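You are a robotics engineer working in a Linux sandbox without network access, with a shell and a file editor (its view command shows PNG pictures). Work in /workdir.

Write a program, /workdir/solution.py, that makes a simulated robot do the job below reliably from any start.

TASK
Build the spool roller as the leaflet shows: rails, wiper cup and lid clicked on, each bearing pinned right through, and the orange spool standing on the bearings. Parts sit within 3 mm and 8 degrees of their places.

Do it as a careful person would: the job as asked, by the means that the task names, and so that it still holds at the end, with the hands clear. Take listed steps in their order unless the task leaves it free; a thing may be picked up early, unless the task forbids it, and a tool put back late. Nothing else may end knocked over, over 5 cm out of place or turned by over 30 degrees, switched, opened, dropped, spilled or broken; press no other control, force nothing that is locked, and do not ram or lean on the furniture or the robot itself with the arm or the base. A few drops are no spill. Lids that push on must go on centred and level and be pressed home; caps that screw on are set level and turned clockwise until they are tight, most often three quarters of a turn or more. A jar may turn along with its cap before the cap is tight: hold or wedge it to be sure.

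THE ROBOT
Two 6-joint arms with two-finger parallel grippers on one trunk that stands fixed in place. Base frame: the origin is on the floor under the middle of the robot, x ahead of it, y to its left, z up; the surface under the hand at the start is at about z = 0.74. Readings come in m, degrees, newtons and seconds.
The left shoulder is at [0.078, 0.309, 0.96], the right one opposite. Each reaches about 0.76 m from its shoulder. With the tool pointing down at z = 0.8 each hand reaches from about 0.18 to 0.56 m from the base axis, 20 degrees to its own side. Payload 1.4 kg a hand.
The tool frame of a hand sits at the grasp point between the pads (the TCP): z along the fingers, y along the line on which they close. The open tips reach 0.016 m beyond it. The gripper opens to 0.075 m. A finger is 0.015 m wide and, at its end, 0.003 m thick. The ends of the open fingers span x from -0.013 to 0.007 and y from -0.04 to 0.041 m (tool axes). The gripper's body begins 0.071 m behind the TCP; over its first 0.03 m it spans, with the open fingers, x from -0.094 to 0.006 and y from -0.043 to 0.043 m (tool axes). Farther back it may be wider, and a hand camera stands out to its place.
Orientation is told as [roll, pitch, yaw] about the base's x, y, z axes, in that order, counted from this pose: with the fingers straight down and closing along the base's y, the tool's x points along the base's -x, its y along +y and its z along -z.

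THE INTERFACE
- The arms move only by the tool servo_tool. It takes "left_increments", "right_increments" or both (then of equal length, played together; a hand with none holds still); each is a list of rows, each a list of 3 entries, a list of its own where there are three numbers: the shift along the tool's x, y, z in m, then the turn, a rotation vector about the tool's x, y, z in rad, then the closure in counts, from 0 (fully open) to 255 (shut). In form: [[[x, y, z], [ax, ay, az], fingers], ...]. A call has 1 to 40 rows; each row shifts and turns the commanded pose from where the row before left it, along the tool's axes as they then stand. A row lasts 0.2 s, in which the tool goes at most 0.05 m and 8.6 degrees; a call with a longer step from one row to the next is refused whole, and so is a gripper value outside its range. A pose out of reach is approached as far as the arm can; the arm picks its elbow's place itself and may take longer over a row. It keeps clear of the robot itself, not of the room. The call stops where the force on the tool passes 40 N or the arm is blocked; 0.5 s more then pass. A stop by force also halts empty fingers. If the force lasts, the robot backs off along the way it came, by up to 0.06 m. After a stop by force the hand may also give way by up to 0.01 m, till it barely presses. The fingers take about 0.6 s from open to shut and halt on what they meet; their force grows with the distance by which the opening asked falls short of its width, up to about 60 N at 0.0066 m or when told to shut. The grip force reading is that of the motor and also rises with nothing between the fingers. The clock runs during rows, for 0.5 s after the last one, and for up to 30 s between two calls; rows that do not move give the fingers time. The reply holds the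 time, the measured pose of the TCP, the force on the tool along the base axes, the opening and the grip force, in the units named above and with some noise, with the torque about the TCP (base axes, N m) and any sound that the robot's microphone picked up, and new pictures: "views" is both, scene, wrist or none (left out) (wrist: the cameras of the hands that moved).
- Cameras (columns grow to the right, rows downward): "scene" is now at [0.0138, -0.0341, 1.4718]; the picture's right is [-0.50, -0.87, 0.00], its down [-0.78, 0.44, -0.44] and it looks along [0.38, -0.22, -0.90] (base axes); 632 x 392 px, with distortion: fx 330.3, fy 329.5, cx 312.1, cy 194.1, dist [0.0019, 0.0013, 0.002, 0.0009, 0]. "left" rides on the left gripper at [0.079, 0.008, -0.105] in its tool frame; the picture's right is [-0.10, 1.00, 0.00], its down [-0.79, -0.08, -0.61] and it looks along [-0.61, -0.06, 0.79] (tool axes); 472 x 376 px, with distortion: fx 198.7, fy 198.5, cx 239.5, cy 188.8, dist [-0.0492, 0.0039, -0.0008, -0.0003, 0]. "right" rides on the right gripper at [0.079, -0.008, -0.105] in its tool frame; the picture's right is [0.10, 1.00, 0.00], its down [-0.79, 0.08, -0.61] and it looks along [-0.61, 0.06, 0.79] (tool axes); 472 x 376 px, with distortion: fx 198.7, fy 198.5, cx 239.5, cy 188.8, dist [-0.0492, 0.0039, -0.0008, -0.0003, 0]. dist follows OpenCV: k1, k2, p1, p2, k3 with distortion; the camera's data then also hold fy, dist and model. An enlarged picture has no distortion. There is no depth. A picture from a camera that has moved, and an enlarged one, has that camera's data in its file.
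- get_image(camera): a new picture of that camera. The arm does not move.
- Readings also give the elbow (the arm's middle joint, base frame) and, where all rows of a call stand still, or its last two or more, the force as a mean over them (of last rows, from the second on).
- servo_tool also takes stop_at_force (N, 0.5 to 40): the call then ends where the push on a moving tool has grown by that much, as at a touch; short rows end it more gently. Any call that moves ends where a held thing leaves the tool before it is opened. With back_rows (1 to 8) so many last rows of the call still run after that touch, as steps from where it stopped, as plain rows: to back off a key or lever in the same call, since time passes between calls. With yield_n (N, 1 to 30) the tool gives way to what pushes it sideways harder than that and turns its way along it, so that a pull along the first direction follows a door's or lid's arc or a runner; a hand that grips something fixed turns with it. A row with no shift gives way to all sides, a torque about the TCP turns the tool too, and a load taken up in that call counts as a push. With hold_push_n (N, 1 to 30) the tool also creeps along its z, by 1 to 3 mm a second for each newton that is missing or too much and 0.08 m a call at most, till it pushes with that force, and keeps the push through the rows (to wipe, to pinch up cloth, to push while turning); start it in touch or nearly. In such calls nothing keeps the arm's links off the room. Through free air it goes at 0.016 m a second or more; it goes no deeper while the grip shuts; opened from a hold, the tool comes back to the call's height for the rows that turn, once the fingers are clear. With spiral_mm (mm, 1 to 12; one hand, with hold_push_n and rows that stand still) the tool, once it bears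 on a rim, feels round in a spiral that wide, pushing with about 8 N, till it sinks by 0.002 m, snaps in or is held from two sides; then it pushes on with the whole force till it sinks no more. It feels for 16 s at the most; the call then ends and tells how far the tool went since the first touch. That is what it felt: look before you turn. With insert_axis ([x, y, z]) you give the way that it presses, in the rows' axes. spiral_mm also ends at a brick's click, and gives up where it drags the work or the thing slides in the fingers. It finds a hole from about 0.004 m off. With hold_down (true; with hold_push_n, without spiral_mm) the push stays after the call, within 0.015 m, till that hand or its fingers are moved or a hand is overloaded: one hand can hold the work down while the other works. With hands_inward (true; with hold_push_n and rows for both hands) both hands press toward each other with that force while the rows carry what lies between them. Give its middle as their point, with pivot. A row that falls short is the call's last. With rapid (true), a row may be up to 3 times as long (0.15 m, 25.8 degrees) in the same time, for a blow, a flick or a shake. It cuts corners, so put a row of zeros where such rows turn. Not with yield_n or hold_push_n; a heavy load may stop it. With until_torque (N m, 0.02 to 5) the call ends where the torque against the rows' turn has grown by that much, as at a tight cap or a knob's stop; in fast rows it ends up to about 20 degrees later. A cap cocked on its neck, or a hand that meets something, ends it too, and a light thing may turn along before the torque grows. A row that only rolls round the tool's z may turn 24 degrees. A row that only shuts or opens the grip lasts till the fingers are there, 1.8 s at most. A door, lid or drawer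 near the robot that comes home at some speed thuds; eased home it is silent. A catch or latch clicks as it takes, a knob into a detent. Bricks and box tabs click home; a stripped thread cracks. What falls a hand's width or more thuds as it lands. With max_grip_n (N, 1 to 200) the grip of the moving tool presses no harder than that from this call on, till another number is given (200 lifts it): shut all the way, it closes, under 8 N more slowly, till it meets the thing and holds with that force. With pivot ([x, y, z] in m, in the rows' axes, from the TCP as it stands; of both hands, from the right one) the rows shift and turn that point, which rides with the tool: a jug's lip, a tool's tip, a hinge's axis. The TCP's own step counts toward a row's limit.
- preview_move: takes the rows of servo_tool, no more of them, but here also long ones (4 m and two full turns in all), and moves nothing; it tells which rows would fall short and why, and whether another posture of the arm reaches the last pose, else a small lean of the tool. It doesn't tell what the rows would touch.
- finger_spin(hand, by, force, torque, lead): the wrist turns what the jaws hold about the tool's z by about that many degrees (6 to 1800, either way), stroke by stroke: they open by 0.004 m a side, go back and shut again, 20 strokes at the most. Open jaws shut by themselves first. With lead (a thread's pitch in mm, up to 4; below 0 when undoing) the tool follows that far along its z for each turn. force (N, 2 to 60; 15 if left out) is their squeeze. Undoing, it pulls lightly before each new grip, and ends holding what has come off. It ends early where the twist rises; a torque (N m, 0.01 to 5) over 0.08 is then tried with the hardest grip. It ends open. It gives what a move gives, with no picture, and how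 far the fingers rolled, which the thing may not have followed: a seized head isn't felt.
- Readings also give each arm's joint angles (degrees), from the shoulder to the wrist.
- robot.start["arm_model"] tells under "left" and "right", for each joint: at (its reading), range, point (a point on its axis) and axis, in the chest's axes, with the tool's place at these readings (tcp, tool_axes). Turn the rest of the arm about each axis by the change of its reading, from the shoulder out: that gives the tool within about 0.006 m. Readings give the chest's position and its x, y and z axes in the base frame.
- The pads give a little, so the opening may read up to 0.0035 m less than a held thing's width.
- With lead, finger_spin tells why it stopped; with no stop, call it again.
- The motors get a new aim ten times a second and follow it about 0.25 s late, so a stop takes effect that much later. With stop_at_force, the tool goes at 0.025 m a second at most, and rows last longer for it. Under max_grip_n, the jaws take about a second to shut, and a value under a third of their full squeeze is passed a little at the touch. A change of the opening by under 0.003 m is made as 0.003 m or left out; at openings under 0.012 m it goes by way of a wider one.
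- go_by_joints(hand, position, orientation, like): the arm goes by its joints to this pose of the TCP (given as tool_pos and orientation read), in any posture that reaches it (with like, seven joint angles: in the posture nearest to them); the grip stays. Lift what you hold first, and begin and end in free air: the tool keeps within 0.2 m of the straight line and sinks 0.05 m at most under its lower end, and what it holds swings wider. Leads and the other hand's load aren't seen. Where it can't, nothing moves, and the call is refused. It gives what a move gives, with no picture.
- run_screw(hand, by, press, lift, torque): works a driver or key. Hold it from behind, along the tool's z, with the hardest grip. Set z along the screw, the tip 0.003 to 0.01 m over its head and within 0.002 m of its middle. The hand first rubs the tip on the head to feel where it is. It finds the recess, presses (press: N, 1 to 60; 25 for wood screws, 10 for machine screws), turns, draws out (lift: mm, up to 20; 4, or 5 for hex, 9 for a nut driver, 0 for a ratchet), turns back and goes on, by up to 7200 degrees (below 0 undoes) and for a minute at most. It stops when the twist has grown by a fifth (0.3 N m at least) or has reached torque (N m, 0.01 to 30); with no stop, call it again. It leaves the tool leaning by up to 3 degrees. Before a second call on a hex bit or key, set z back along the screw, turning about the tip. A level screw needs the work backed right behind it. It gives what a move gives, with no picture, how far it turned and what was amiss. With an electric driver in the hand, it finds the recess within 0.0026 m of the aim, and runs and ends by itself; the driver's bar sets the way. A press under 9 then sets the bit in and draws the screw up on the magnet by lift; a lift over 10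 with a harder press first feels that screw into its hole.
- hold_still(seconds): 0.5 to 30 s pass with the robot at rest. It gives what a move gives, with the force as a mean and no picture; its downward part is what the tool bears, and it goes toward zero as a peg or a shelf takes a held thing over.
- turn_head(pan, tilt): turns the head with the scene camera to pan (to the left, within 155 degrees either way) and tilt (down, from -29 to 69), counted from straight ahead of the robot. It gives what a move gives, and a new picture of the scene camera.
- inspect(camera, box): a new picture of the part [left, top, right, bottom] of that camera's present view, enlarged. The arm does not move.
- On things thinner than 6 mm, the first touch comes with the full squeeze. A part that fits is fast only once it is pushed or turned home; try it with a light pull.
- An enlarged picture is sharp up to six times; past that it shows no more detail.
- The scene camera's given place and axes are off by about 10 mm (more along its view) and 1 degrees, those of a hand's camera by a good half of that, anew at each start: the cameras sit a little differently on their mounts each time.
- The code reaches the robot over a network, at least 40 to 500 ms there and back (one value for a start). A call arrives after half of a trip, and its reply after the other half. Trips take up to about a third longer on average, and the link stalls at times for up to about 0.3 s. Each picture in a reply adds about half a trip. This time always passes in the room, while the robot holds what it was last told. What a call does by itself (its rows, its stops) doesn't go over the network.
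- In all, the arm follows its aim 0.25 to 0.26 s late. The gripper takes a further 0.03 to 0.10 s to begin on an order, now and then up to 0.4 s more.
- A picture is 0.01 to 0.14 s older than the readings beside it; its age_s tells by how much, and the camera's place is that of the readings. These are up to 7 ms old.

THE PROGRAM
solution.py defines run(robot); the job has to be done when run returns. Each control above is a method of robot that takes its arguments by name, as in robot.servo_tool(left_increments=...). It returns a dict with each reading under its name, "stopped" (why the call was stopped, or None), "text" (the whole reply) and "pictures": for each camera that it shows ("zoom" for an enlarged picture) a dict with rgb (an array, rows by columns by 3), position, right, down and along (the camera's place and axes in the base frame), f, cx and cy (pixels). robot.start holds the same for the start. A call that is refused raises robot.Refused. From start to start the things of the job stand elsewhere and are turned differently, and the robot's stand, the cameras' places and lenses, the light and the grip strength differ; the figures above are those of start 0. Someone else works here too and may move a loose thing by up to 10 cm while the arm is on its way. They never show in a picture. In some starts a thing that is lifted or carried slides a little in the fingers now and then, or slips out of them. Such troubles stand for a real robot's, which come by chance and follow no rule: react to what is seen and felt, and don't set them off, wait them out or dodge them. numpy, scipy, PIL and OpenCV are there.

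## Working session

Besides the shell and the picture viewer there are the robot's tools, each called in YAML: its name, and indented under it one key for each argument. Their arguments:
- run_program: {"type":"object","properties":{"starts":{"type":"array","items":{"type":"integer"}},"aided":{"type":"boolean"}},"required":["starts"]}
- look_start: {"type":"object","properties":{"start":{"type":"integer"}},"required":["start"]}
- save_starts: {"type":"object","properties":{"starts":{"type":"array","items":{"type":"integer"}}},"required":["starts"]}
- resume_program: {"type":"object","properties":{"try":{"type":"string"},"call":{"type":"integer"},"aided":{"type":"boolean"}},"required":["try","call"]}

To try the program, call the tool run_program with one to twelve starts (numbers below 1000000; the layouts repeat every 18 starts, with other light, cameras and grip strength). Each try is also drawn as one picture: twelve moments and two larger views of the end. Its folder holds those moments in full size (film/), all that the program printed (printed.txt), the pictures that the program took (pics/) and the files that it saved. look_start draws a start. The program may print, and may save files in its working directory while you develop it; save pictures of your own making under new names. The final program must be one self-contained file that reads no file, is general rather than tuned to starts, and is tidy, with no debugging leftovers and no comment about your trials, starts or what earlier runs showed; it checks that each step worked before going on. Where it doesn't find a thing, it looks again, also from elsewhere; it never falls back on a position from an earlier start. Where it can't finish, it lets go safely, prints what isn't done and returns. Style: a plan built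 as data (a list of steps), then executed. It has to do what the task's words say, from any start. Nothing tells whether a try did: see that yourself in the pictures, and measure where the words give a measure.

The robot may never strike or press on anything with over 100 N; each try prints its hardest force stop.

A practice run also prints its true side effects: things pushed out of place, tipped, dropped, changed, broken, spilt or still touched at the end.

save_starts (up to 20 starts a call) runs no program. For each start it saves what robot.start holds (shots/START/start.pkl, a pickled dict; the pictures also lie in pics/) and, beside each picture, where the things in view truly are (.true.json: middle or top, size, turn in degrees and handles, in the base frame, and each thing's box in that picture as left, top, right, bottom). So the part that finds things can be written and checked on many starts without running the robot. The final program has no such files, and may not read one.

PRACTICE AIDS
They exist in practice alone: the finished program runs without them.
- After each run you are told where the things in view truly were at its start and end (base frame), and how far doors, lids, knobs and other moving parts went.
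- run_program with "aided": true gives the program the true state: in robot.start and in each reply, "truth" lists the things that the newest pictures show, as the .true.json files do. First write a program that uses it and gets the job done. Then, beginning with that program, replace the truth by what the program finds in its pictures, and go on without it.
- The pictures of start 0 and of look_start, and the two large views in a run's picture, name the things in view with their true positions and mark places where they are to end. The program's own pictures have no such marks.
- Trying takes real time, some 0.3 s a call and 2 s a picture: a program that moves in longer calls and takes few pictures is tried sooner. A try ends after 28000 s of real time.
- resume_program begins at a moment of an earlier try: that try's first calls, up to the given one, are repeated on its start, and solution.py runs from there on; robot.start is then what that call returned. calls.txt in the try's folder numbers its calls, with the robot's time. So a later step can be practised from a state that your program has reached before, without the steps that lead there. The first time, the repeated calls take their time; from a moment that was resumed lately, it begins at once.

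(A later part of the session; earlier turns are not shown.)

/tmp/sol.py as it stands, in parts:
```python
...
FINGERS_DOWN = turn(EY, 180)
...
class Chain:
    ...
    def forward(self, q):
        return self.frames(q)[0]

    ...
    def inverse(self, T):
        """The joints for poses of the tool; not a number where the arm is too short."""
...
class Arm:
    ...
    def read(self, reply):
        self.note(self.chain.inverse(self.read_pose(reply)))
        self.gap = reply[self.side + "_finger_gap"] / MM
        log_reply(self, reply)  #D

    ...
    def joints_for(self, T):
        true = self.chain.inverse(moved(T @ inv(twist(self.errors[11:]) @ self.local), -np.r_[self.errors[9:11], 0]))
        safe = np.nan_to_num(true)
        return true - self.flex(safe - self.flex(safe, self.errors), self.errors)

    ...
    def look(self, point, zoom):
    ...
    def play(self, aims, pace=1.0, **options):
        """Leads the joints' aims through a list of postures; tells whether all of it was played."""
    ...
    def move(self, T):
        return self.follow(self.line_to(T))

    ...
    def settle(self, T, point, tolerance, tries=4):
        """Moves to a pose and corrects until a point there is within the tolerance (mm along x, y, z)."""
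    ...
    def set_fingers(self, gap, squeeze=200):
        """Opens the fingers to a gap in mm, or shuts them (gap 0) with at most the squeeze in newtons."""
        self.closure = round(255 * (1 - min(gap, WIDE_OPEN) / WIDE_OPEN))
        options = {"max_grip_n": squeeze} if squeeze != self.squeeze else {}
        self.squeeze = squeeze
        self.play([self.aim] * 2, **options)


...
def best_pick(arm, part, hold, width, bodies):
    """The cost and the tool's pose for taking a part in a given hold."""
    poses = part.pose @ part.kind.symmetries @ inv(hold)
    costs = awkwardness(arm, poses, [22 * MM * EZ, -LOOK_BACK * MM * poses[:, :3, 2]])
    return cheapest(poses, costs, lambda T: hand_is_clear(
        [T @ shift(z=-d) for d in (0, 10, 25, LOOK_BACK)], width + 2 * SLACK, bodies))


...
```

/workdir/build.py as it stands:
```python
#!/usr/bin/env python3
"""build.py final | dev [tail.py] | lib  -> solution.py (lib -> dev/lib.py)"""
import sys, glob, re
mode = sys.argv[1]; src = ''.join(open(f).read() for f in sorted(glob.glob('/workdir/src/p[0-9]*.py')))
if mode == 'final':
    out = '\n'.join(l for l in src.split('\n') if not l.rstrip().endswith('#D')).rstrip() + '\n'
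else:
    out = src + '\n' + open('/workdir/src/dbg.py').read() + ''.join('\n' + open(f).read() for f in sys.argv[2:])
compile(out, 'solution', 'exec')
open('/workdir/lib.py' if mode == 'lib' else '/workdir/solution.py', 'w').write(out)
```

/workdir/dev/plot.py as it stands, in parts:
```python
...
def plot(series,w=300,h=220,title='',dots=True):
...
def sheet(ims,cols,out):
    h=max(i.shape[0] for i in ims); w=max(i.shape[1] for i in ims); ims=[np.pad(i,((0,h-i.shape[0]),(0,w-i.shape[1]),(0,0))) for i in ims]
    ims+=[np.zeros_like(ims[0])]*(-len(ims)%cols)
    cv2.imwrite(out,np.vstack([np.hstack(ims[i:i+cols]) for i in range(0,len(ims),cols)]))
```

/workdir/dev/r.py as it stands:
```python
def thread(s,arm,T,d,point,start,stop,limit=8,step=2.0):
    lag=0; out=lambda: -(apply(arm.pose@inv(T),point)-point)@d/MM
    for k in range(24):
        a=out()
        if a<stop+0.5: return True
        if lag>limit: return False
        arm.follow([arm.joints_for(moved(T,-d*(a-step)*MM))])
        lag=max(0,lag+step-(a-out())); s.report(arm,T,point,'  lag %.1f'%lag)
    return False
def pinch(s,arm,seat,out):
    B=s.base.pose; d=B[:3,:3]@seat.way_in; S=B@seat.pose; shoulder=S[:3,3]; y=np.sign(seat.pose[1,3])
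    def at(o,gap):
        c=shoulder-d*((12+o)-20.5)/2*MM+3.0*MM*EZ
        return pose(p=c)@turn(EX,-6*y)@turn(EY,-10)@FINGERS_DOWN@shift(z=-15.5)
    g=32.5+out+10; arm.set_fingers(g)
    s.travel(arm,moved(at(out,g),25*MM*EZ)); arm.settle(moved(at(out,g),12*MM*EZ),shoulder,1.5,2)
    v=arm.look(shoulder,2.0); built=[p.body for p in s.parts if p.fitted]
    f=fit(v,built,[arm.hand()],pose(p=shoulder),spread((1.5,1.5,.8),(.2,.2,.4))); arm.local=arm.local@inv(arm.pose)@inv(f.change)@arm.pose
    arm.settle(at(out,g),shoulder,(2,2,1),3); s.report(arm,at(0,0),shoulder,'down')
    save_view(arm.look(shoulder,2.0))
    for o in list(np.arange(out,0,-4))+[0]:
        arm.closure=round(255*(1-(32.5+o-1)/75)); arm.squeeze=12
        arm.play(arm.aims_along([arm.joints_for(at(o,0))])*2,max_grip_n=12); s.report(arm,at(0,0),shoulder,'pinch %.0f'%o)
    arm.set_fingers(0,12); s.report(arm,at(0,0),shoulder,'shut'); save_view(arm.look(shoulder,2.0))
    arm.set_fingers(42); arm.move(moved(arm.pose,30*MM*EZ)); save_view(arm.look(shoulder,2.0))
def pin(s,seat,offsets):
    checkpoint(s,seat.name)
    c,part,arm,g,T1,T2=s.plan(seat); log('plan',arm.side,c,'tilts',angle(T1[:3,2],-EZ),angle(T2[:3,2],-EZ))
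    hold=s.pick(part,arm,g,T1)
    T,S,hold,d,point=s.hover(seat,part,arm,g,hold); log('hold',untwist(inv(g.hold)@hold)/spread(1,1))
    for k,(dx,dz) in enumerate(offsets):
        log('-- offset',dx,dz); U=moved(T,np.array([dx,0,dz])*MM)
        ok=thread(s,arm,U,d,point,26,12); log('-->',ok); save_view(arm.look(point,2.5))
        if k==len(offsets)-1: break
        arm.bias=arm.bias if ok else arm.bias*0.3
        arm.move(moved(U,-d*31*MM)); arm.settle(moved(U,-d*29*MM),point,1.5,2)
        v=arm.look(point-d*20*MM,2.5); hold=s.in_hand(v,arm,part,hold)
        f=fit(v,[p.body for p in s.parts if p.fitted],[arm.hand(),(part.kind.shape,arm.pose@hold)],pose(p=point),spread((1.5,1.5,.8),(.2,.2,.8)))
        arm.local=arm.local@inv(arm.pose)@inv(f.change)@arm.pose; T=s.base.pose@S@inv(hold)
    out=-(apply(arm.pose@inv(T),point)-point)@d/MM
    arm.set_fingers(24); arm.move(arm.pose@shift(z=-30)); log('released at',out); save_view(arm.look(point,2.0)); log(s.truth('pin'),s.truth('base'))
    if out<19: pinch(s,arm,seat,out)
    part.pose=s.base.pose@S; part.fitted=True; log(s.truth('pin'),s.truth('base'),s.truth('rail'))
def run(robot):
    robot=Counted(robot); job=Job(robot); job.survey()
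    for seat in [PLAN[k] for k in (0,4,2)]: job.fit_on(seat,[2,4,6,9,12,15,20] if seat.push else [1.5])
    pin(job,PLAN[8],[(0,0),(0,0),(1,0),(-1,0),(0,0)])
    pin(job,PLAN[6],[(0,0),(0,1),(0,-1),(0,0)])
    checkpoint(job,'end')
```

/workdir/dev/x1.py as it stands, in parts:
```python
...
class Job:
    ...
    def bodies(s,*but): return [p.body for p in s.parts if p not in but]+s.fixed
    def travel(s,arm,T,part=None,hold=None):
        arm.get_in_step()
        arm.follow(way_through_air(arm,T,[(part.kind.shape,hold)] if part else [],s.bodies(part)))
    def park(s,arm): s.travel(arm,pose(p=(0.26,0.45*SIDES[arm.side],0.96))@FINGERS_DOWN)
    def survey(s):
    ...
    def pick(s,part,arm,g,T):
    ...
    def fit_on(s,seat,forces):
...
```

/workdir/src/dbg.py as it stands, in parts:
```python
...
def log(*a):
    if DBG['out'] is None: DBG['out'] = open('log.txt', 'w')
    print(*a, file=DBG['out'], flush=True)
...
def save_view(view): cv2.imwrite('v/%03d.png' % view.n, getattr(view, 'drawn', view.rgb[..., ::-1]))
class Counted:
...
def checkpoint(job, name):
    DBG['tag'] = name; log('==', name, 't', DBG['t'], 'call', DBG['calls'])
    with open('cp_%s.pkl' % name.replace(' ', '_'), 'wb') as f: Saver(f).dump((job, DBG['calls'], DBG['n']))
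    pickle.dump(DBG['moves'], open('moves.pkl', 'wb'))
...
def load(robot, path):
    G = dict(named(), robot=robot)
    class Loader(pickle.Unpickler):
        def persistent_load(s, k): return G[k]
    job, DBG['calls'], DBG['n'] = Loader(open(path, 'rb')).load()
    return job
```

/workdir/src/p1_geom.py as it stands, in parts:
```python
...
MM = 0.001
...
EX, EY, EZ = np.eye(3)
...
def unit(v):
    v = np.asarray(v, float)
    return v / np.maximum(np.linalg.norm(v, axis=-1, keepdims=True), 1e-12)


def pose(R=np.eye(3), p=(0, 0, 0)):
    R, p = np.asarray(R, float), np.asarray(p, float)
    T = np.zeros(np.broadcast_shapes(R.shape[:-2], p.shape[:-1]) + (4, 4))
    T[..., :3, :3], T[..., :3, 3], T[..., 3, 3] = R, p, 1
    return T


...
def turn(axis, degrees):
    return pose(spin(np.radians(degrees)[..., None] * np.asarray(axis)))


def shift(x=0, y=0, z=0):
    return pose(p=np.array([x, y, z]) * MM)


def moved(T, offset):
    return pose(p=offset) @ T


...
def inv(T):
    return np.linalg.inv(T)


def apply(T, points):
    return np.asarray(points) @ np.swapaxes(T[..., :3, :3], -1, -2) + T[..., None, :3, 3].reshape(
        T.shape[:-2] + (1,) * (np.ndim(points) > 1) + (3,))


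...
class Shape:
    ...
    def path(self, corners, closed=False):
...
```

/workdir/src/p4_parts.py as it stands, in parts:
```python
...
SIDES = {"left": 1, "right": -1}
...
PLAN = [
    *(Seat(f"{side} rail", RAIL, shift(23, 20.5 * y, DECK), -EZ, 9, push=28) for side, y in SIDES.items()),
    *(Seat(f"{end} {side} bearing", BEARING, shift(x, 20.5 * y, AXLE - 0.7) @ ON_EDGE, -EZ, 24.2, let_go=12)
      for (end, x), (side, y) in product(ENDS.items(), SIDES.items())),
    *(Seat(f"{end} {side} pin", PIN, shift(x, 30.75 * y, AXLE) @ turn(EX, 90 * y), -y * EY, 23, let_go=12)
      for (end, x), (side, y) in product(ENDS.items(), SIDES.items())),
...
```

```bash
cd /workdir; grep -v "bold\|  mat \|learn\|settle\|way rise" runs/020_start14/log.txt | awk '/== near left pin/,/== end/' | sed 's/ gap 1[45].[0-9]$//' | cut -c1-150
```

```text
== near left pin t 178.2 call 121
plan left 0.9662950337887705 tilts 10.000000000000012 10.000000000000012
  view 21 left near left pin t 190.9 call 126
   fit match 0.94 n 113 surprise 0.0 [ 0.29 -0.29  0.   -0.02  0.   -0.07]
part at [353.29 266.61 759.  ] [([0.353, 0.26, 0.759], 0.0, 90), ([0.401, 0.26, 0.759], 180.0, 90), ([0.449, 0.26, 0.759], 180.0, 90), ([0.497, 0.26, 
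gap 14.7 moved [ 0.18 -0.86  1.01  0.3   0.    0.02]
gap 14.7
  view 22 left near left pin t 207.6 call 139
   fit match 0.96 n 143 surprise 1.2 [-0.9  -0.09 -0.35 -0.01 -0.03 -1.24]
   fit match 0.80 n 467 surprise 1.6 [ 0.51 -0.72  0.73 -0.08 -0.04 -0.06]
  off [-3.82 31.32 -3.01] [0.28 0.82 1.29]
  view 23 left near left pin t 212.1 call 145
   fit match 0.90 n 144 surprise 0.0 [-0.06 -0.    0.05  0.   -0.02  0.07]
   fit match 0.78 n 480 surprise 0.2 [-0.05 -0.02  0.04 -0.09  0.   -0.03]
  off [-2.03 25.88  0.21] [-0.12 -0.34 -0.45]
hold [ 0.05  0.03  0.73 -1.15 -0.05 -0.2 ]
-- offset 0 0
  lag 1.3 off [ 0.7  24.89  0.81] rot [ 0.06 -0.22  0.77] F [-7.1, 4.1, 1.9]
  lag 2.6 off [ 0.84 24.17 -0.65] rot [0.08 0.18 0.09] F [-3.2, 1.1, 1.0]
  lag 2.7 off [ 1.45 22.23 -0.29] rot [-0.22 -0.01 -0.08] F [2.2, -0.5, -0.1]
  lag 4.2 off [-0.2  21.76 -1.53] rot [ 0.17 -0.12  0.15] F [-1.4, 2.3, 2.0]
  lag 5.7 off [-0.42 21.25 -0.44] rot [ 0.17 -0.02  0.13] F [-1.1, 1.2, -0.3]
  lag 6.7 off [ 0.25 20.27  0.7 ] rot [0.37 0.17 0.1 ] F [-1.6, 4.2, -1.1]
  lag 8.4 off [ 0.15 19.97  0.6 ] rot [0.37 0.17 0.1 ] F [-0.1, 2.6, -0.2]
--> False
  view 24 left near left pin t 220.7 call 156
  view 25 left near left pin t 223.4 call 160
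   fit match 0.92 n 146 surprise 0.0 [-0.02  0.    0.02  0.    0.09  0.24]
   fit match 0.82 n 465 surprise 0.3 [-0.14 -0.43 -0.05 -0.07  0.04 -0.05]
-- offset 0 0
  lag 0.0 off [ 0.81 25.12  2.85] rot [-0.74  0.12 -0.02] F [2.8, -1.2, 0.1]
  lag 0.0 off [-0.5  22.58 -1.67] rot [ 0.33 -0.19  0.17] F [-5.6, 5.6, 1.9]
  lag 1.3 off [-0.52 21.92  0.32] rot [0.24 0.   0.01] F [-2.6, 2.4, 0.9]
  lag 3.0 off [-0.48 21.53 -0.91] rot [0.24 0.2  0.09] F [-3.7, 2.4, 0.7]
  lag 4.6 off [-0.35 21.15 -0.8 ] rot [0.23 0.1  0.11] F [-2.7, 2.7, 0.8]
  lag 6.3 off [-0.25 20.85 -0.7 ] rot [0.23 0.1  0.11] F [-1.7, 2.1, 0.4]
  lag 3.1 off [ 0.71 15.72  0.36] rot [-0.27 -0.08 -0.36] F [2.2, -0.5, -1.4]
  lag 4.3 off [ 0.36 14.92  0.26] rot [-0.18 -0.18 -0.04] F [-0.8, 1.9, 0.1]
  lag 5.7 off [ 0.33 14.25  0.17] rot [0.02 0.3  0.27] F [3.6, -0.6, 0.2]
  lag 7.5 off [ 0.28 14.05  0.31] rot [ 0.8  -0.11  0.16] F [1.4, 1.3, 0.4]
  lag 8.9 off [ 0.1  13.53  0.23] rot [ 0.61 -0.1   0.11] F [2.3, -0.8, 0.5]
--> False
  view 26 left near left pin t 232.9 call 172
  view 27 left near left pin t 234.1 call 174
   fit match 0.93 n 148 surprise 0.0 [-0.02  0.02  0.01  0.    0.02  0.17]
   fit match 0.83 n 456 surprise 0.2 [ 0.22  0.42  0.18 -0.03 -0.04  0.03]
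-- offset 1 0
  lag 1.3 off [-0.84 28.42 -0.89] rot [-0.11  0.12  0.52] F [-3.0, 1.1, -0.6]
  lag 1.4 off [ 1.05 26.53  2.01] rot [-0.11 -0.07  0.34] F [-3.8, 2.4, -1.2]
  lag 0.0 off [-1.3  22.59  0.49] rot [-0.1   0.12 -0.5 ] F [3.3, -0.7, -0.1]
  lag 1.3 off [-1.34 21.93 -1.27] rot [0.28 0.12 0.01] F [-1.8, 2.1, 0.3]
  lag 2.5 off [-0.96 21.11 -1.17] rot [ 0.18  0.22 -0.01] F [-3.0, 2.4, 0.4]
  lag 3.4 off [ 0.06 20.   -0.29] rot [0.18 0.22 0.09] F [-6.7, 4.4, 1.9]
  lag 2.4 off [-0.43 16.95 -0.06] rot [0.07 0.02 0.03] F [-1.7, 0.9, 0.0]
  lag 3.1 off [-0.01 15.72 -0.05] rot [-0.03 -0.07  0.05] F [-6.6, 3.7, 0.6]
  lag 4.0 off [ 0.19 14.61  0.05] rot [-0.04 -0.07  0.05] F [-1.8, 2.8, -0.7]
  lag 5.2 off [-0.35 13.8   0.13] rot [-0.04  0.12  0.01] F [-1.6, 2.1, -1.7]
  lag 6.8 off [-0.57 13.43 -0.32] rot [ 0.26  0.21 -0.  ] F [-4.9, 4.2, 0.9]
  lag 8.7 off [-0.61 13.32 -0.02] rot [0.25 0.21 0.4 ] F [-2.6, 4.5, -0.1]
--> False
  view 28 left near left pin t 244.4 call 187
  view 29 left near left pin t 245.6 call 189
   fit match 0.95 n 149 surprise 0.0 [ 0.03  0.01 -0.03  0.   -0.03  0.13]
   fit match 0.83 n 451 surprise 0.0 [-0.04  0.02  0.03 -0.04  0.01  0.01]
-- offset -1 0
  lag 0.9 off [ 1.13 27.93  0.05] rot [-0.19 -0.01  0.  ] F [2.4, -0.9, -0.7]
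  lag 1.7 off [-0.01 26.73  0.35] rot [-0.2  -0.01  0.38] F [6.4, -2.1, -1.6]
  lag 0.0 off [-1.2  22.76  0.84] rot [-0.2  -0.01 -0.22] F [-6.3, 4.5, 0.7]
  lag 1.6 off [-0.51 22.39 -1.32] rot [0.59 0.27 0.04] F [-6.6, 5.2, 0.8]
  lag 3.3 off [-0.39 22.08 -1.12] rot [0.58 0.27 0.14] F [-2.4, 1.6, -0.8]
  lag 5.1 off [-0.57 21.85 -1.17] rot [0.38 0.08 0.08] F [0.5, 1.5, -0.9]
  lag 7.1 off [-0.77 21.85 -0.96] rot [0.38 0.08 0.08] F [-0.5, 2.0, -0.8]
  lag 8.5 off [-0.87 21.27  0.27] rot [0.19 0.08 0.02] F [7.5, -0.9, -2.8]
--> False
  view 30 left near left pin t 252.6 call 198
  view 31 left near left pin t 255.1 call 202
   fit match 0.93 n 151 surprise 0.0 [-0.04  0.03  0.05 -0.    0.11  0.13]
   fit match 0.82 n 476 surprise 0.4 [-0.22 -0.11 -0.32 -0.04  0.08  0.09]
-- offset 0 0
  lag 0.2 off [-2.19 27.83 -2.19] rot [-0.34  0.57  0.08] F [-6.7, 4.5, 0.3]
  lag 1.0 off [ 0.85 26.63 -0.71] rot [ 0.15 -0.12  0.08] F [-6.1, 4.7, 1.3]
  lag 0.4 off [ 0.07 23.99 -0.01] rot [ 0.14 -0.12  0.18] F [4.1, -2.2, -1.8]
  lag 2.2 off [-0.04 23.8   0.7 ] rot [ 0.34  0.37 -0.02] F [3.7, -3.0, -0.7]
  lag 2.8 off [-0.92 22.38 -1.16] rot [ 0.24  0.17 -0.08] F [0.7, 0.6, 0.5]
  lag 4.6 off [-1.19 22.18 -1.17] rot [0.23 0.27 0.2 ] F [-1.5, 2.2, -0.5]
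  lag 6.5 off [-0.97 22.11 -0.98] rot [ 0.53 -0.02  0.07] F [-0.5, 1.1, -0.4]
  lag 8.2 off [-1.2  21.81 -0.6 ] rot [0.53 0.17 0.03] F [-2.6, 2.9, -0.8]
--> False
  view 32 left near left pin t 262.2 call 211
released at 22.182933643420956
  view 33 left near left pin t 264.8 call 214
[([0.424, 0.09, 0.753], 15.0, 107), ([0.401, 0.26, 0.759], 180.0, 90), ([0.449, 0.26, 0.759], 180.0, 90), ([0.497, 0.26, 0.759], 0.0, 90)] [([0.432, 0
[([0.424, 0.09, 0.753], 15.0, 107), ([0.401, 0.26, 0.759], 180.0, 90), ([0.449, 0.26, 0.759], 180.0, 90), ([0.497, 0.26, 0.759], 0.0, 90)] [([0.432, 0
== far left pin t 264.8 call 214
plan left 1.0488267725719056 tilts 10.000000000000012 11.168952812354888
  view 34 left far left pin t 270.7 call 218
   fit match 0.93 n 112 surprise 0.0 [ 0.25 -0.26  0.   -0.01  0.   -0.07]
part at [401.26 266.64 759.  ] [([0.424, 0.09, 0.753], 15.0, 107), ([0.401, 0.26, 0.759], 180.0, 90), ([0.449, 0.26, 0.759], 180.0, 90), ([0.497, 0.26
gap 14.7 moved [ 0.21 -0.05  0.75 -0.19  0.    0.07]
gap 14.7
  view 35 left far left pin t 287.7 call 231
   fit match 0.97 n 143 surprise 1.2 [-0.79 -0.12  0.01 -0.01 -0.13 -1.28]
   fit match 0.71 n 350 surprise 0.9 [ 0.46 -0.45  0.6  -0.04 -0.01 -0.07]
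  off [-1.76 29.64 -1.92] [-0.18  0.14  1.15]
  view 36 left far left pin t 292.4 call 237
   fit match 0.97 n 143 surprise 0.0 [-0.09 -0.01  0.14  0.    0.    0.02]
   fit match 0.72 n 388 surprise 0.3 [-0.05 -0.04 -0.36 -0.06  0.03 -0.02]
  off [ 0.05 25.21  0.48] [-0.07 -0.13 -0.24]
hold [-0.32  0.02  1.22 -1.24 -0.13 -0.21]
-- offset 0 0
  lag 0.0 off [ 2.2  24.13  2.63] rot [-0.17 -0.24  0.25] F [-2.4, 0.8, -0.3]
  lag 0.4 off [ 1.41 22.55  1.46] rot [-0.19 -0.44  0.4 ] F [2.8, -0.6, -0.1]
  lag 0.4 off [ 0.02 20.48  0.44] rot [ 0.32 -0.07  0.14] F [-6.8, 5.4, 0.9]
  lag 0.0 off [ 0.67 17.72  0.23] rot [ 0.03  0.14 -0.  ] F [-5.8, 3.3, -0.2]
  lag 0.3 off [ 0.96 16.06  0.39] rot [-0.27 -0.04 -0.17] F [1.4, -0.2, 0.3]
  lag 0.0 off [ 0.82 13.77  0.69] rot [-0.1  -0.35 -0.01] F [3.3, -0.4, -1.1]
  lag 1.4 off [ 0.24 13.13 -0.21] rot [ 0.4  -0.17  0.26] F [-8.7, 5.6, 0.5]
  lag 2.8 off [ 0.08 12.52 -0.02] rot [ 0.31  0.03 -0.15] F [-3.1, 2.3, 0.2]
  lag 4.8 off [-0.04 12.53 -0.03] rot [0.3  0.12 0.46] F [-2.1, 1.9, 0.4]
  lag 6.4 off [ 0.39 12.11  0.29] rot [0.2  0.03 0.28] F [7.0, -1.5, 0.1]
--> True
  view 37 left far left pin t 304.2 call 252
  view 38 left far left pin t 307.7 call 257
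   fit match 0.94 n 145 surprise 0.1 [-0.13  0.    0.13  0.   -0.03  0.3 ]
   fit match 0.73 n 365 surprise 0.8 [-0.03 -0.56  0.56  0.01  0.07 -0.24]
-- offset 0 1
  lag 0.0 off [-0.34 29.27 -2.64] rot [0.24 0.22 0.2 ] F [3.0, -1.9, -1.6]
  lag 1.3 off [-0.6  28.52 -0.68] rot [-0.06  0.13 -0.1 ] F [2.0, 0.0, -0.3]
  lag 0.0 off [-1.17 24.3   0.31] rot [ 0.23 -0.18 -0.53] F [0.6, -0.5, -0.1]
  lag 0.1 off [ 0.56 22.45  3.83] rot [-0.09 -0.17  0.37] F [-4.2, 2.7, 0.9]
  lag 2.0 off [ 0.92 22.25 -0.73] rot [0.02 0.03 0.12] F [-0.7, 0.5, 2.0]
  lag 2.8 off [ 0.34 21.07 -2.06] rot [0.12 0.12 0.02] F [-3.7, 1.9, 0.3]
  lag 3.5 off [ 1.   19.76 -0.73] rot [ 0.11 -0.17  0.07] F [9.5, -4.5, -1.0]
  lag 4.0 off [ 0.78 18.32 -1.11] rot [ 0.   -0.27 -0.11] F [-3.7, 2.5, 0.7]
  lag 5.5 off [ 0.48 17.82 -0.65] rot [0.01 0.03 0.14] F [-3.1, 2.0, -1.7]
  lag 7.1 off [ 0.31 17.45 -0.56] rot [ 0.2  -0.08  0.26] F [-1.3, 2.2, -1.4]
  lag 8.9 off [ 0.13 17.17 -0.57] rot [ 0.39 -0.19  0.28] F [-5.4, 4.3, -2.1]
--> False
  view 39 left far left pin t 317.2 call 269
  view 40 left far left pin t 320.7 call 274
   fit match 0.91 n 146 surprise 0.0 [ 0.09 -0.   -0.11  0.    0.03  0.18]
   fit match 0.77 n 365 surprise 0.2 [-0.2   0.6  -0.01 -0.01  0.04  0.1 ]
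-- offset 0 -1
  lag 0.7 off [ 0.42 29.21 -1.06] rot [-0.02 -0.13  0.2 ] F [-9.4, 3.4, 0.6]
  lag 0.2 off [-1.32 26.62 -0.89] rot [ 0.08  0.06 -0.16] F [-3.5, 2.0, -0.1]
  lag 0.0 off [-0.32 23.29  0.28] rot [ 0.08  0.06 -0.16] F [-6.8, 3.7, -0.4]
  lag 1.0 off [ 0.86 22.28  0.06] rot [ 0.08  0.06 -0.26] F [-3.0, 1.2, -0.3]
  lag 1.1 off [ 0.26 20.38 -0.03] rot [ 0.15 -0.14  0.28] F [-0.6, 0.1, 0.8]
  lag 2.6 off [ 0.08 19.84 -0.14] rot [0.06 0.06 0.2 ] F [-6.7, 3.1, -0.3]
  lag 4.6 off [ 0.24 19.87  0.14] rot [0.16 0.05 0.24] F [-2.4, 2.4, -0.6]
  lag 6.1 off [ 0.71 19.38  0.52] rot [0.26 0.05 0.05] F [5.9, -1.2, 2.0]
  lag 7.9 off [ 0.52 19.2   0.21] rot [ 0.45 -0.06  0.07] F [0.6, 1.5, 1.5]
  lag 9.6 off [ 0.34 18.87  0.41] rot [0.35 0.04 0.34] F [1.9, 1.3, 0.7]
--> False
  view 41 left far left pin t 329.3 call 285
  view 42 left far left pin t 332.0 call 289
   fit match 0.96 n 149 surprise 0.0 [-0.08  0.04  0.13 -0.    0.01  0.19]
   fit match 0.72 n 348 surprise 0.2 [ 0.51  0.   -0.09 -0.03 -0.    0.07]
-- offset 0 0
  lag 0.0 off [-0.48 27.81  0.53] rot [-0.08 -0.07  0.1 ] F [-3.4, 1.5, -1.8]
  lag 0.6 off [-0.7  26.39  1.91] rot [-0.07  0.03 -0.02] F [-2.0, 0.6, 0.3]
  lag 1.3 off [ 1.38 25.1  -1.05] rot [-0.07  0.23  0.14] F [6.3, -3.2, -0.6]
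  lag 0.2 off [-0.35 22.06 -1.64] rot [-0.08  0.23 -0.06] F [4.1, -1.3, 0.5]
  lag 2.1 off [-0.48 21.86 -1.22] rot [ 0.7  -0.09  0.11] F [2.3, 0.1, -0.4]
  lag 2.0 off [ 0.07 19.78 -0.43] rot [ 0.11 -0.17 -0.11] F [2.9, -1.3, -0.7]
  lag 3.9 off [-0.07 19.76  0.26] rot [ 0.1  -0.07  0.2 ] F [-1.8, 1.8, -0.2]
  lag 5.7 off [-0.1  19.47  0.3 ] rot [0.21 0.22 0.25] F [-4.9, 3.3, -0.9]
  lag 7.3 off [-0.03 19.07  0.29] rot [0.21 0.32 0.13] F [-3.0, 3.0, -1.5]
  lag 3.2 off [ 0.49 13.04  0.04] rot [-0.31 -0.55 -0.41] F [8.6, -3.8, -1.6]
  lag 5.2 off [ 0.22 12.97  0.18] rot [-0.11 -0.36 -0.04] F [-3.8, 2.9, -0.4]
  lag 2.8 off [ 0.27  8.63 -0.5 ] rot [-0.11  0.13  0.07] F [-2.7, 2.1, 0.0]
--> True
  view 43 left far left pin t 342.4 call 302
released at 8.878554128797456
  view 44 left far left pin t 345.2 call 305
[([0.423, 0.09, 0.752], 16.0, 107), ([0.497, 0.075, 0.779], -176.0, 89), ([0.449, 0.26, 0.759], 180.0, 90), ([0.497, 0.26, 0.759], 0.0, 90)] [([0.432,
  view 45 left far left pin t 353.4 call 311
   fit match 0.83 n 662 surprise 1.8 [ 0.12 -0.62 -0.43  0.2   0.07  0.2 ]
down off [-0.72  3.71  0.49] rot [-0.15 -0.24 -0.1 ] F [-3.7, 2.1, 0.7] gap 51.7
  view 46 left far left pin t 355.4 call 314
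pinch 9 off [0.14 4.29 0.38] rot [ 0.24 -0.03 -0.16] F [5.5, -3.2, 0.9] gap 42.7
pinch 5 off [0.2  2.33 0.03] rot [-0.35 -0.04 -0.17] F [1.9, -1.8, 0.4] gap 36.6
pinch 1 off [0.2  0.83 0.24] rot [-0.25 -0.14 -0.11] F [-1.1, 0.8, -0.6] gap 33.8
pinch 0 off [0.14 0.42 0.31] rot [-0.26  0.06 -0.11] F [-3.9, 1.3, -0.4] gap 32.3
shut off [0.14 0.42 0.31] rot [-0.26  0.06 -0.11] F [-3.1, 1.7, -0.8] gap 32.3
  view 47 left far left pin t 360.6 call 320
  view 48 left far left pin t 363.5 call 323
[([0.423, 0.09, 0.753], 17.0, 108), ([0.497, 0.066, 0.779], -179.0, 90), ([0.449, 0.26, 0.759], 180.0, 90), ([0.497, 0.26, 0.759], 0.0, 90)] [([0.432,
== end t 363.5 call 323
```

```bash
cd /workdir
python3 - <<'E'
s=open('dev/r.py').read()
a=s.index('def thread'); b=s.index('def pinch')
s=s[:a]+'''def thread(s,arm,T,d,point,start,stop,radius,limit=11,gain=0.6):
    lag=0; trace=[]; advance=9
    u=unit(np.cross(d,EZ))
    for k in range(24):
        e=(apply(arm.pose@inv(T),point)-point)/MM; a=-e@d; side=np.hypot(e@u,e[2]); trace.append('%.1f(%.1f,%.1f)'%(a,e@u,e[2]))
        if a<stop or lag>limit: break
        step=0.3 if a>23.5 and side>0.9 and k<8 else 2.5
        here,ahead=arm.joints_for(np.array([moved(T,-d*a*MM),moved(T,-d*(a-step)*MM)]))
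        aim=arm.aim+gain*(here-arm.q)+ahead-here
        if a<23 and advance<1.5:
            t=np.arange(1,9)[:,None]; ring=radius*MM*np.minimum(1,(9-t)/4)*(np.cos(t*np.pi/2.5+k)*u+np.sin(t*np.pi/2.5+k)*EZ)
            aims=[*arm.chain.inverse(moved(arm.chain.forward(aim),ring)),aim]
        else: aims=[aim]
        arm.play(aims)
        advance=a+(apply(arm.pose@inv(T),point)-point)@d/MM
        lag=max(0,lag+step-advance) if a<24 else 0
    log('TR r',radius,a<stop,'lag %.0f'%lag,' '.join(trace))
    return a<stop
'''+s[b:]
s=s.replace("for k,(dx,dz) in enumerate(offsets):","for k,radius in enumerate(offsets):").replace("log('-- offset',dx,dz); U=moved(T,np.array([dx,0,dz])*MM)","U=T").replace("26,12); log('-->',ok); save_view(arm.look(point,2.5))","26,14.5,radius)")
s=s.replace("arm.bias=arm.bias if ok else arm.bias*0.3","arm.bias=np.clip(arm.aim-arm.q,-0.03,0.03)*np.array([0,1,1,0.5,0,0])")
s=s.replace("[(0,0),(0,0),(1,0),(-1,0),(0,0)]","[2.5,4]*5").replace("[(0,0),(0,1),(0,-1),(0,0)]","[2.5,4]*5")
open('dev/r.py','w').write(s)
E
python3 build.py dev dev/x1.py dev/r.py
```

```text
(no output)
```

run_program:
  starts: [14]
  aided: true

```text
start 14: the program ran to its end; ended at 610 s after 541 calls; force stops 0; side effects: none; picture: runs/021_start14/film.png
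truly, at the start (base frame, m): ball bearing middle [0.335, 0.19, 0.758], turned 0.0 degrees; white axle pin middle [0.353, 0.26, 0.759], turned 0.0 degrees; ball bearing middle [0.399, 0.19, 0.758], turned 0.0 degrees; white axle pin middle [0.401, 0.26, 0.759], turned 180.0 degrees; ball bearing middle [0.463, 0.19, 0.758], turned 0.0 degrees; white axle pin middle [0.449, 0.26, 0.759], turned 180.0 degrees; ball bearing middle [0.527, 0.19, 0.758], turned 0.0 degrees; white axle pin middle [0.497, 0.26, 0.759], turned 0.0 degrees; yellow felt plug middle [0.333, 0.131, 0.753], turned 61.0 degrees; orange filament spool middle [0.445, -0.2, 0.816], turned -85.0 degrees; blue rail middle [0.45, -0.033, 0.758], turned -84.0 degrees; blue rail middle [0.444, -0.102, 0.758], turned -99.0 degrees; green wiper cup middle [0.279, 0.158, 0.754], turned 68.0 degrees; green wiper lid middle [0.325, -0.082, 0.752], turned -90.0 degrees; blue whistle middle [0.357, 0.513, 0.748], turned -10.0 degrees; roller base middle [0.432, 0.04, 0.75], turned -90.0 degrees
truly, at the end (base frame, m): ball bearing middle [0.497, 0.06, 0.778], turned -1.0 degrees; white axle pin middle [0.413, 0.064, 0.779], turned -179.0 degrees; ball bearing middle [0.413, 0.059, 0.778], turned 0.0 degrees; white axle pin middle [0.497, 0.066, 0.779], turned -179.0 degrees; ball bearing middle [0.463, 0.19, 0.758], turned 0.0 degrees; white axle pin middle [0.449, 0.26, 0.759], turned 180.0 degrees; ball bearing middle [0.527, 0.19, 0.758], turned 0.0 degrees; white axle pin middle [0.497, 0.26, 0.759], turned 0.0 degrees; yellow felt plug middle [0.333, 0.131, 0.753], turned 61.0 degrees; orange filament spool middle [0.445, -0.2, 0.816], turned -85.0 degrees; blue rail middle [0.456, 0.06, 0.77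], turned -89.0 degrees; blue rail middle [0.444, -0.102, 0.758], turned -99.0 degrees; green wiper cup middle [0.279, 0.158, 0.754], turned 68.0 degrees; green wiper lid middle [0.325, -0.082, 0.752], turned -90.0 degrees; roller base middle [0.432, 0.04, 0.75], turned -90.0 degrees; leaflet middle [0.693, 0.094, 0.873], turned -95.0 degrees
```

```bash
cd /workdir; grep  "^TR\|!!\|released\|shut\|^==" runs/021_start14/log.txt | cut -c1-330
```

```text
== left rail t 59.8 call 22
   !! 99.9 None ['heard: snap']
== near left bearing t 104.0 call 58
== far left bearing t 139.5 call 91
== near left pin t 177.9 call 120
TR r 2.5 True lag 1 24.8(-0.0,0.3) 24.0(-1.2,-0.1) 24.6(0.2,-0.4) 22.9(0.8,0.3) 21.4(-0.2,-0.8) 20.9(0.0,-0.5) 17.1(-0.9,0.1) 14.2(-0.9,0.1)
TR r 4 True lag 2 31.8(1.6,-1.2) 29.9(-1.7,0.7) 29.5(-1.5,0.7) 29.5(-1.6,0.8) 29.8(-1.0,0.2) 29.8(0.1,0.1) 28.9(0.8,0.0) 25.1(-0.5,1.7) 24.6(-1.1,1.8) 23.4(-0.1,1.3) 19.9(-1.1,0.9) 16.5(-0.5,0.3) 15.6(-0.8,-0.2) 13.9(-0.7,0.1)
TR r 2.5 True lag 2 29.7(2.0,-0.4) 28.6(-0.2,0.4) 27.4(-1.3,1.3) 26.0(-0.8,1.7) 25.7(-1.1,1.6) 24.6(-0.4,1.0) 24.5(-0.6,0.9) 24.1(1.1,-0.7) 24.1(1.1,-0.7) 23.0(0.4,-0.4) 22.9(0.6,-0.5) 17.3(-1.6,0.1) 15.1(-1.1,0.0) 14.3(-1.0,-0.2)
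TR r 4 True lag 2 31.3(1.7,-0.5) 29.6(-1.1,0.6) 29.2(-1.5,0.3) 28.9(-1.1,0.6) 28.6(-1.2,0.1) 28.6(-1.0,-0.0) 28.0(1.4,0.2) 27.5(2.1,0.1) 26.4(-0.1,1.5) 24.3(-1.2,2.6) 22.0(0.0,0.8) 19.3(-0.9,-0.3) 17.6(-0.9,-0.1) 15.6(-0.9,0.0) 14.1(-0.8,-0.2)
TR r 2.5 True lag 3 31.0(1.3,-0.8) 30.5(-0.1,-0.9) 29.4(-1.1,0.2) 29.4(-0.0,0.9) 29.9(-0.1,0.2) 29.2(-0.0,0.3) 26.3(0.5,0.8) 24.6(-1.2,1.9) 24.2(-0.9,2.0) 22.0(-0.6,0.7) 21.5(-0.3,0.6) 16.5(-1.7,-0.6) 15.9(-1.5,-0.6) 14.1(-0.7,-0.3)
TR r 4 True lag 1 30.1(1.1,0.9) 29.5(-0.6,0.9) 29.5(-0.6,0.6) 28.7(-0.7,0.8) 28.3(-0.8,0.6) 28.3(-0.8,0.7) 26.5(-0.9,0.1) 26.0(-0.3,-0.3) 24.3(1.4,-0.2) 23.0(1.4,0.3) 22.6(1.5,0.6) 22.5(2.7,-4.5) 22.4(3.0,-2.3) 22.0(1.9,-0.7) 21.4(1.4,0.6) 9.2(-2.7,0.0)
TR r 2.5 False lag 12 28.7(2.0,-0.2) 28.6(1.1,-0.1) 27.8(0.7,0.1) 26.6(-1.9,-0.1) 26.6(-1.9,-0.0) 25.3(-1.2,0.0) 25.5(-0.6,-0.3) 23.6(0.3,-0.7) 21.7(1.5,-0.1) 21.5(1.9,-0.2) 21.3(2.3,-2.6) 21.6(2.2,-1.8) 21.0(1.6,-1.0) 20.7(2.0,-0.1)
TR r 4 True lag 2 29.4(1.3,-0.0) 29.1(0.0,-1.3) 29.8(-1.8,-1.1) 30.8(0.3,-2.2) 29.7(1.8,-2.2) 29.2(1.1,-0.6) 28.0(-0.8,0.2) 26.6(-0.6,-0.3) 24.0(0.7,0.7) 21.8(-0.1,2.3) 19.8(-0.7,0.8) 19.1(-0.8,0.7) 14.6(-2.4,-0.0) 13.6(-1.6,-0.0)
TR r 2.5 True lag 3 29.7(3.9,-0.3) 27.4(-0.2,2.2) 27.5(-0.0,2.4) 27.5(-0.3,1.4) 27.0(-0.9,0.6) 26.0(-1.2,0.9) 25.5(-0.3,0.5) 23.3(-0.4,0.1) 21.8(-0.0,-0.8) 19.5(-0.3,-0.4) 18.2(-0.2,0.5) 14.9(-1.2,-0.4) 14.1(-1.0,-0.6)
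TR r 4 True lag 3 29.2(2.2,0.9) 28.5(0.8,0.8) 28.5(0.7,0.8) 27.2(-1.4,1.0) 27.1(-0.6,1.7) 27.1(-0.6,1.7) 27.3(-0.6,0.9) 26.9(-0.7,-0.5) 25.5(-0.6,-0.4) 22.0(-0.5,0.8) 19.9(0.6,0.3) 19.1(0.3,0.1) 17.5(0.0,-0.4) 15.6(0.1,-0.3) 13.0(-0.2,0.2)
released at 12.951467272364972
shut off [-0.24  0.05  1.26] rot [0.18 0.13 0.03] F [-1.3, 0.8, 0.7] gap 32.0
== far left pin t 391.1 call 324
TR r 2.5 True lag 3 24.9(-0.4,-0.2) 25.1(-0.3,-0.3) 23.8(-0.5,-0.9) 23.9(0.2,0.8) 21.1(-0.7,0.6) 20.7(-0.8,0.8) 18.0(-1.0,0.6) 14.7(-1.4,0.2) 13.7(-1.1,-0.3)
TR r 4 True lag 2 30.7(2.2,-1.2) 30.3(1.1,-1.3) 29.6(-0.1,0.7) 27.4(-2.5,4.0) 26.1(-3.4,3.9) 26.3(-0.2,0.3) 24.4(1.2,0.5) 24.2(0.1,-0.3) 22.2(-0.7,0.5) 21.0(0.1,0.0) 18.1(-1.1,0.1) 17.8(-1.0,0.1) 14.2(-0.5,0.1)
TR r 2.5 True lag 0 31.3(2.7,-1.5) 30.3(0.1,-1.4) 31.6(-1.4,-0.4) 31.3(-1.7,-0.2) 31.5(-1.1,-0.1) 31.5(-1.0,-0.2) 31.7(0.1,-0.3) 31.1(0.3,0.0) 28.0(-0.3,1.4) 24.8(-1.2,3.7) 22.6(-0.5,3.6) 21.1(-0.0,0.3) 18.6(-0.9,0.1) 16.5(-0.6,0.0) 12.1(-1.1,0.3)
TR r 4 True lag 1 29.6(-0.2,2.8) 29.1(-2.1,2.3) 29.0(-1.2,0.8) 29.7(0.5,-1.2) 29.7(0.5,-1.1) 29.4(1.3,-2.4) 29.5(1.7,-2.4) 29.0(0.5,-1.8) 29.1(0.9,-1.9) 26.9(-2.8,2.7) 24.1(-1.2,2.7) 22.4(-0.3,2.0) 22.1(-0.3,1.6) 19.9(-1.3,1.1) 15.9(-1.2,1.1) 13.7(-1.0,0.5)
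TR r 2.5 True lag 2 29.4(1.1,2.7) 27.7(-2.3,3.1) 27.8(-1.8,0.8) 26.6(-1.1,0.6) 26.9(-1.2,0.8) 26.7(-0.8,-0.7) 26.5(0.7,-2.5) 27.0(2.1,-3.9) 26.1(0.4,-0.6) 24.1(-0.3,1.3) 22.2(0.6,1.3) 21.0(0.1,1.8) 18.2(-0.7,0.3) 14.8(-0.5,0.4) 14.2(-0.4,0.1)
TR r 4 True lag 6 32.8(1.9,-0.9) 31.9(-0.6,0.2) 28.3(-2.2,2.7) 27.6(-2.9,2.8) 27.6(-1.0,0.4) 27.3(0.6,-0.4) 24.9(1.3,0.1) 24.4(0.1,1.3) 23.4(-0.8,1.7) 22.7(-1.3,0.9) 20.7(-0.9,-0.4) 20.2(-0.8,0.3) 16.6(-0.8,0.5) 14.6(-0.5,-0.2) 14.3(-0.4,-0.1)
TR r 2.5 True lag 4 29.9(0.7,1.2) 28.8(-2.4,2.2) 27.2(-1.3,2.2) 26.8(-1.2,2.0) 26.1(-0.2,0.0) 24.3(0.9,-0.2) 24.3(0.9,-0.1) 24.3(0.9,-0.1) 23.4(-0.4,0.9) 21.8(-0.1,-0.0) 19.3(-0.5,0.3) 15.6(-1.0,0.1) 15.3(-0.6,-0.1) 14.2(-0.8,0.1)
TR r 4 True lag 4 31.5(1.6,-1.2) 30.7(-0.6,-0.2) 27.6(-0.5,1.1) 27.3(-0.5,1.5) 25.7(-1.4,1.7) 25.6(-0.5,1.1) 25.2(-0.3,1.2) 25.1(-0.4,1.3) 24.6(-0.6,0.9) 22.6(-1.0,0.3) 21.0(-0.4,0.6) 18.6(-0.4,-0.2) 15.5(-0.7,-0.2) 14.8(-0.6,-0.1) 14.3(-0.6,0.1)
TR r 2.5 True lag 5 30.4(2.1,0.8) 29.0(-0.7,1.3) 29.0(-0.7,1.3) 28.7(-0.6,1.2) 28.0(-0.7,1.9) 27.3(-0.5,1.9) 26.5(0.3,-1.0) 26.5(0.4,-1.4) 25.6(-0.7,1.1) 23.7(-0.4,0.2) 21.9(-0.5,0.7) 21.6(-0.2,0.2) 18.0(-0.8,-0.3) 15.8(-0.5,-0.1) 14.8(-0.7,-0.2) 14.7(-0.6,-0.5) 10.9(-0.8,-0.7)
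TR r 4 True lag 2 28.1(4.5,0.4) 25.8(-1.6,5.2) 25.6(-2.4,4.3) 25.7(-0.2,2.1) 26.0(0.1,0.8) 25.7(-0.0,-1.2) 25.8(-0.1,-1.1) 25.2(-1.0,-2.2) 25.8(1.1,-3.3) 24.0(1.4,-0.7) 22.5(-0.6,2.0) 20.9(-0.4,-0.2) 20.4(0.0,-0.2) 15.7(-0.7,0.4) 14.5(-0.5,0.5)
released at 14.497051330643314
shut off [ 0.38 -0.39  2.87] rot [ 0.58 -0.14 -0.12] F [-3.4, 2.8, 1.0] gap 31.8
== end t 610.0 call 541
```

```bash
cd /workdir; cp dev/r.py dev/r_pin.py; python3 - <<'E'
import pickle,numpy as np,sys
sys.path.insert(0,'dev'); from plot import *
np.set_printoptions(precision=2,suppress=True,linewidth=200)
ims=[]
m=pickle.load(open('runs/021_start14/moves.pkl','rb'))
m=[x for x in m if x[0]=='left' and x[5]=='far left pin']
A=np.degrees([x[1] for x in m]); Q=np.degrees([x[2] for x in m])
k=slice(25,105); n=np.arange(len(A))[k]
for j in range(6): ims.append(plot([(n,A[k,j]),(n,Q[k,j])],750,260,'joint %d aim(blue) q(red)'%j))
sheet(ims,2,'/tmp/m.png')
E
```

```text
(no output)
```

View /tmp/m.png

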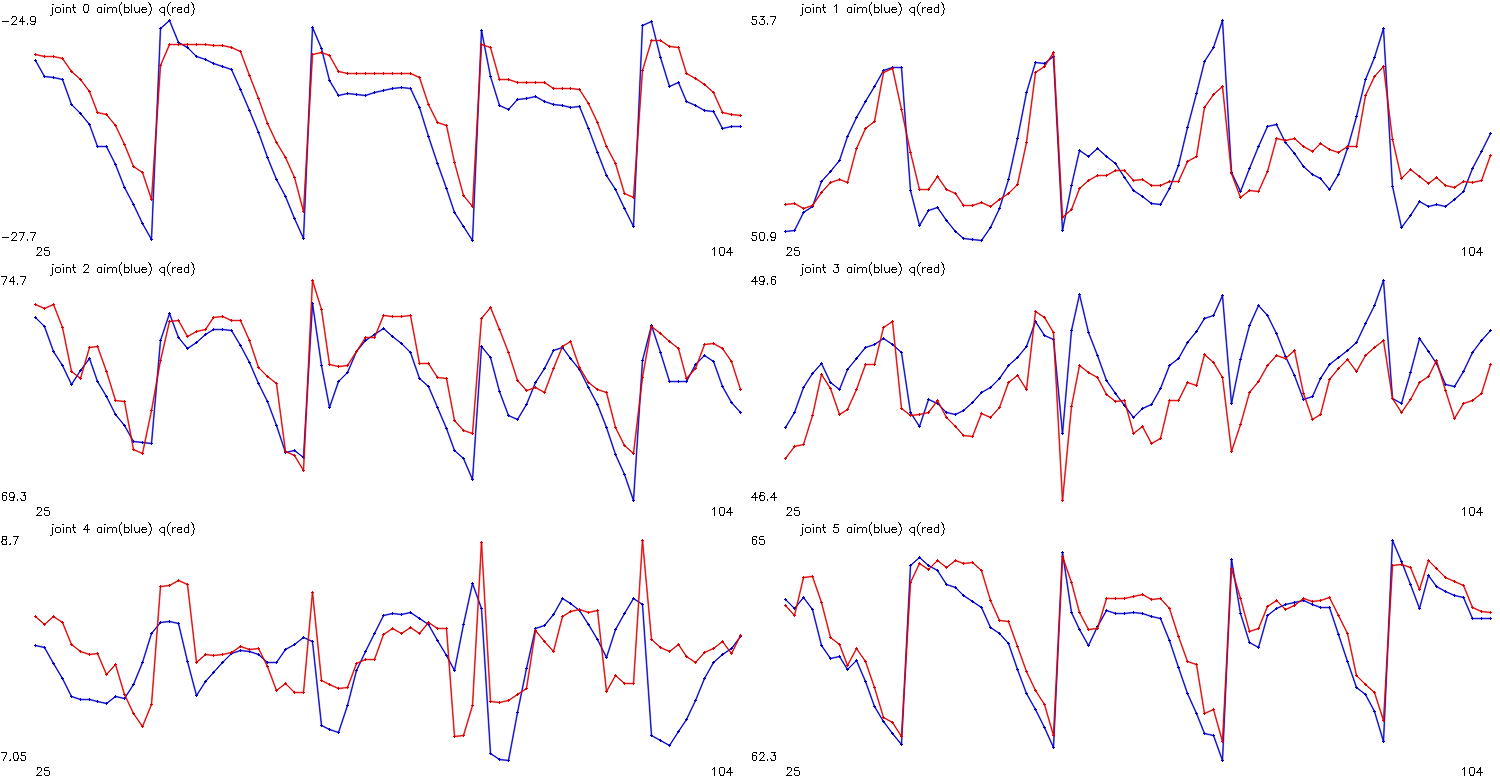

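```bash
cd /workdir; python3 - <<'E'
import json,glob
for n in range(18):
    T={}
    for f in glob.glob(f'shots/{n}/pics/*.true.json'):
        d=json.load(open(f)); d=d if isinstance(d,list) else d.get('things',d)
        for t in d: T[(t['name'],tuple(t['centre']))]=t
    print(n,[(t['name'].split()[-1],t['centre'][:2],t['yaw']) for t in T.values() if any(w in t['name'] for w in ('cup','lid','plug'))])
E
cat > dev/r.py <<'E'
def run(robot):
    robot=Counted(robot); s=job=Job(robot); job.survey()
    for k in (10,12):
        seat=PLAN[k]; checkpoint(s,seat.name)
        part=[p for p in s.parts if p.kind is seat.kind][0]; arm=s.arms['left' if k==10 else 'right']; g=part.kind.grips[0]
        c,T1=best_pick(arm,part,g.hold,g.width,s.bodies(part)); hold=s.pick(part,arm,g,T1); y=SIDES[arm.side]
        U=pose(p=(0.38,0.1*y,1.0))@turn(EZ,-90*y)@turn(EY,-80)@FINGERS_DOWN
        s.travel(arm,U,part,hold); other=s.arms['right' if k==10 else 'left']
        for V in [pose(p=(0.36,-0.12*y,0.98))@turn(EZ,90*y)@turn(EY,-55)@FINGERS_DOWN]:
            s.travel(other,V); save_view(other.look((arm.pose@hold)[:3,3],4))
        s.park(other); s.travel(arm,moved(T1,20*MM*EZ),part,hold); arm.settle(T1,T1[:3,3],1,2); arm.set_fingers(45); arm.move(arm.pose@shift(z=-40)); s.park(arm)
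    for seat in [PLAN[k] for k in (10,0,1,2,3,4,5,13)]:
        try: job.fit_on(seat,[2,4,6,9,12,15,20] if seat.push else [1.5])
        except Exception as e:
            import traceback; log(traceback.format_exc())
    checkpoint(job,'end')
E
python3 build.py dev dev/x1.py dev/r.py
```

```text
0 [('plug', [0.287, 0.056], 147.0), ('cup', [0.329, -0.106], -105.0), ('lid', [0.303, -0.193], -178.0)]Traceback (most recent call last):
  File "<stdin>", line 7, in <module>
KeyError: 'yaw'
```

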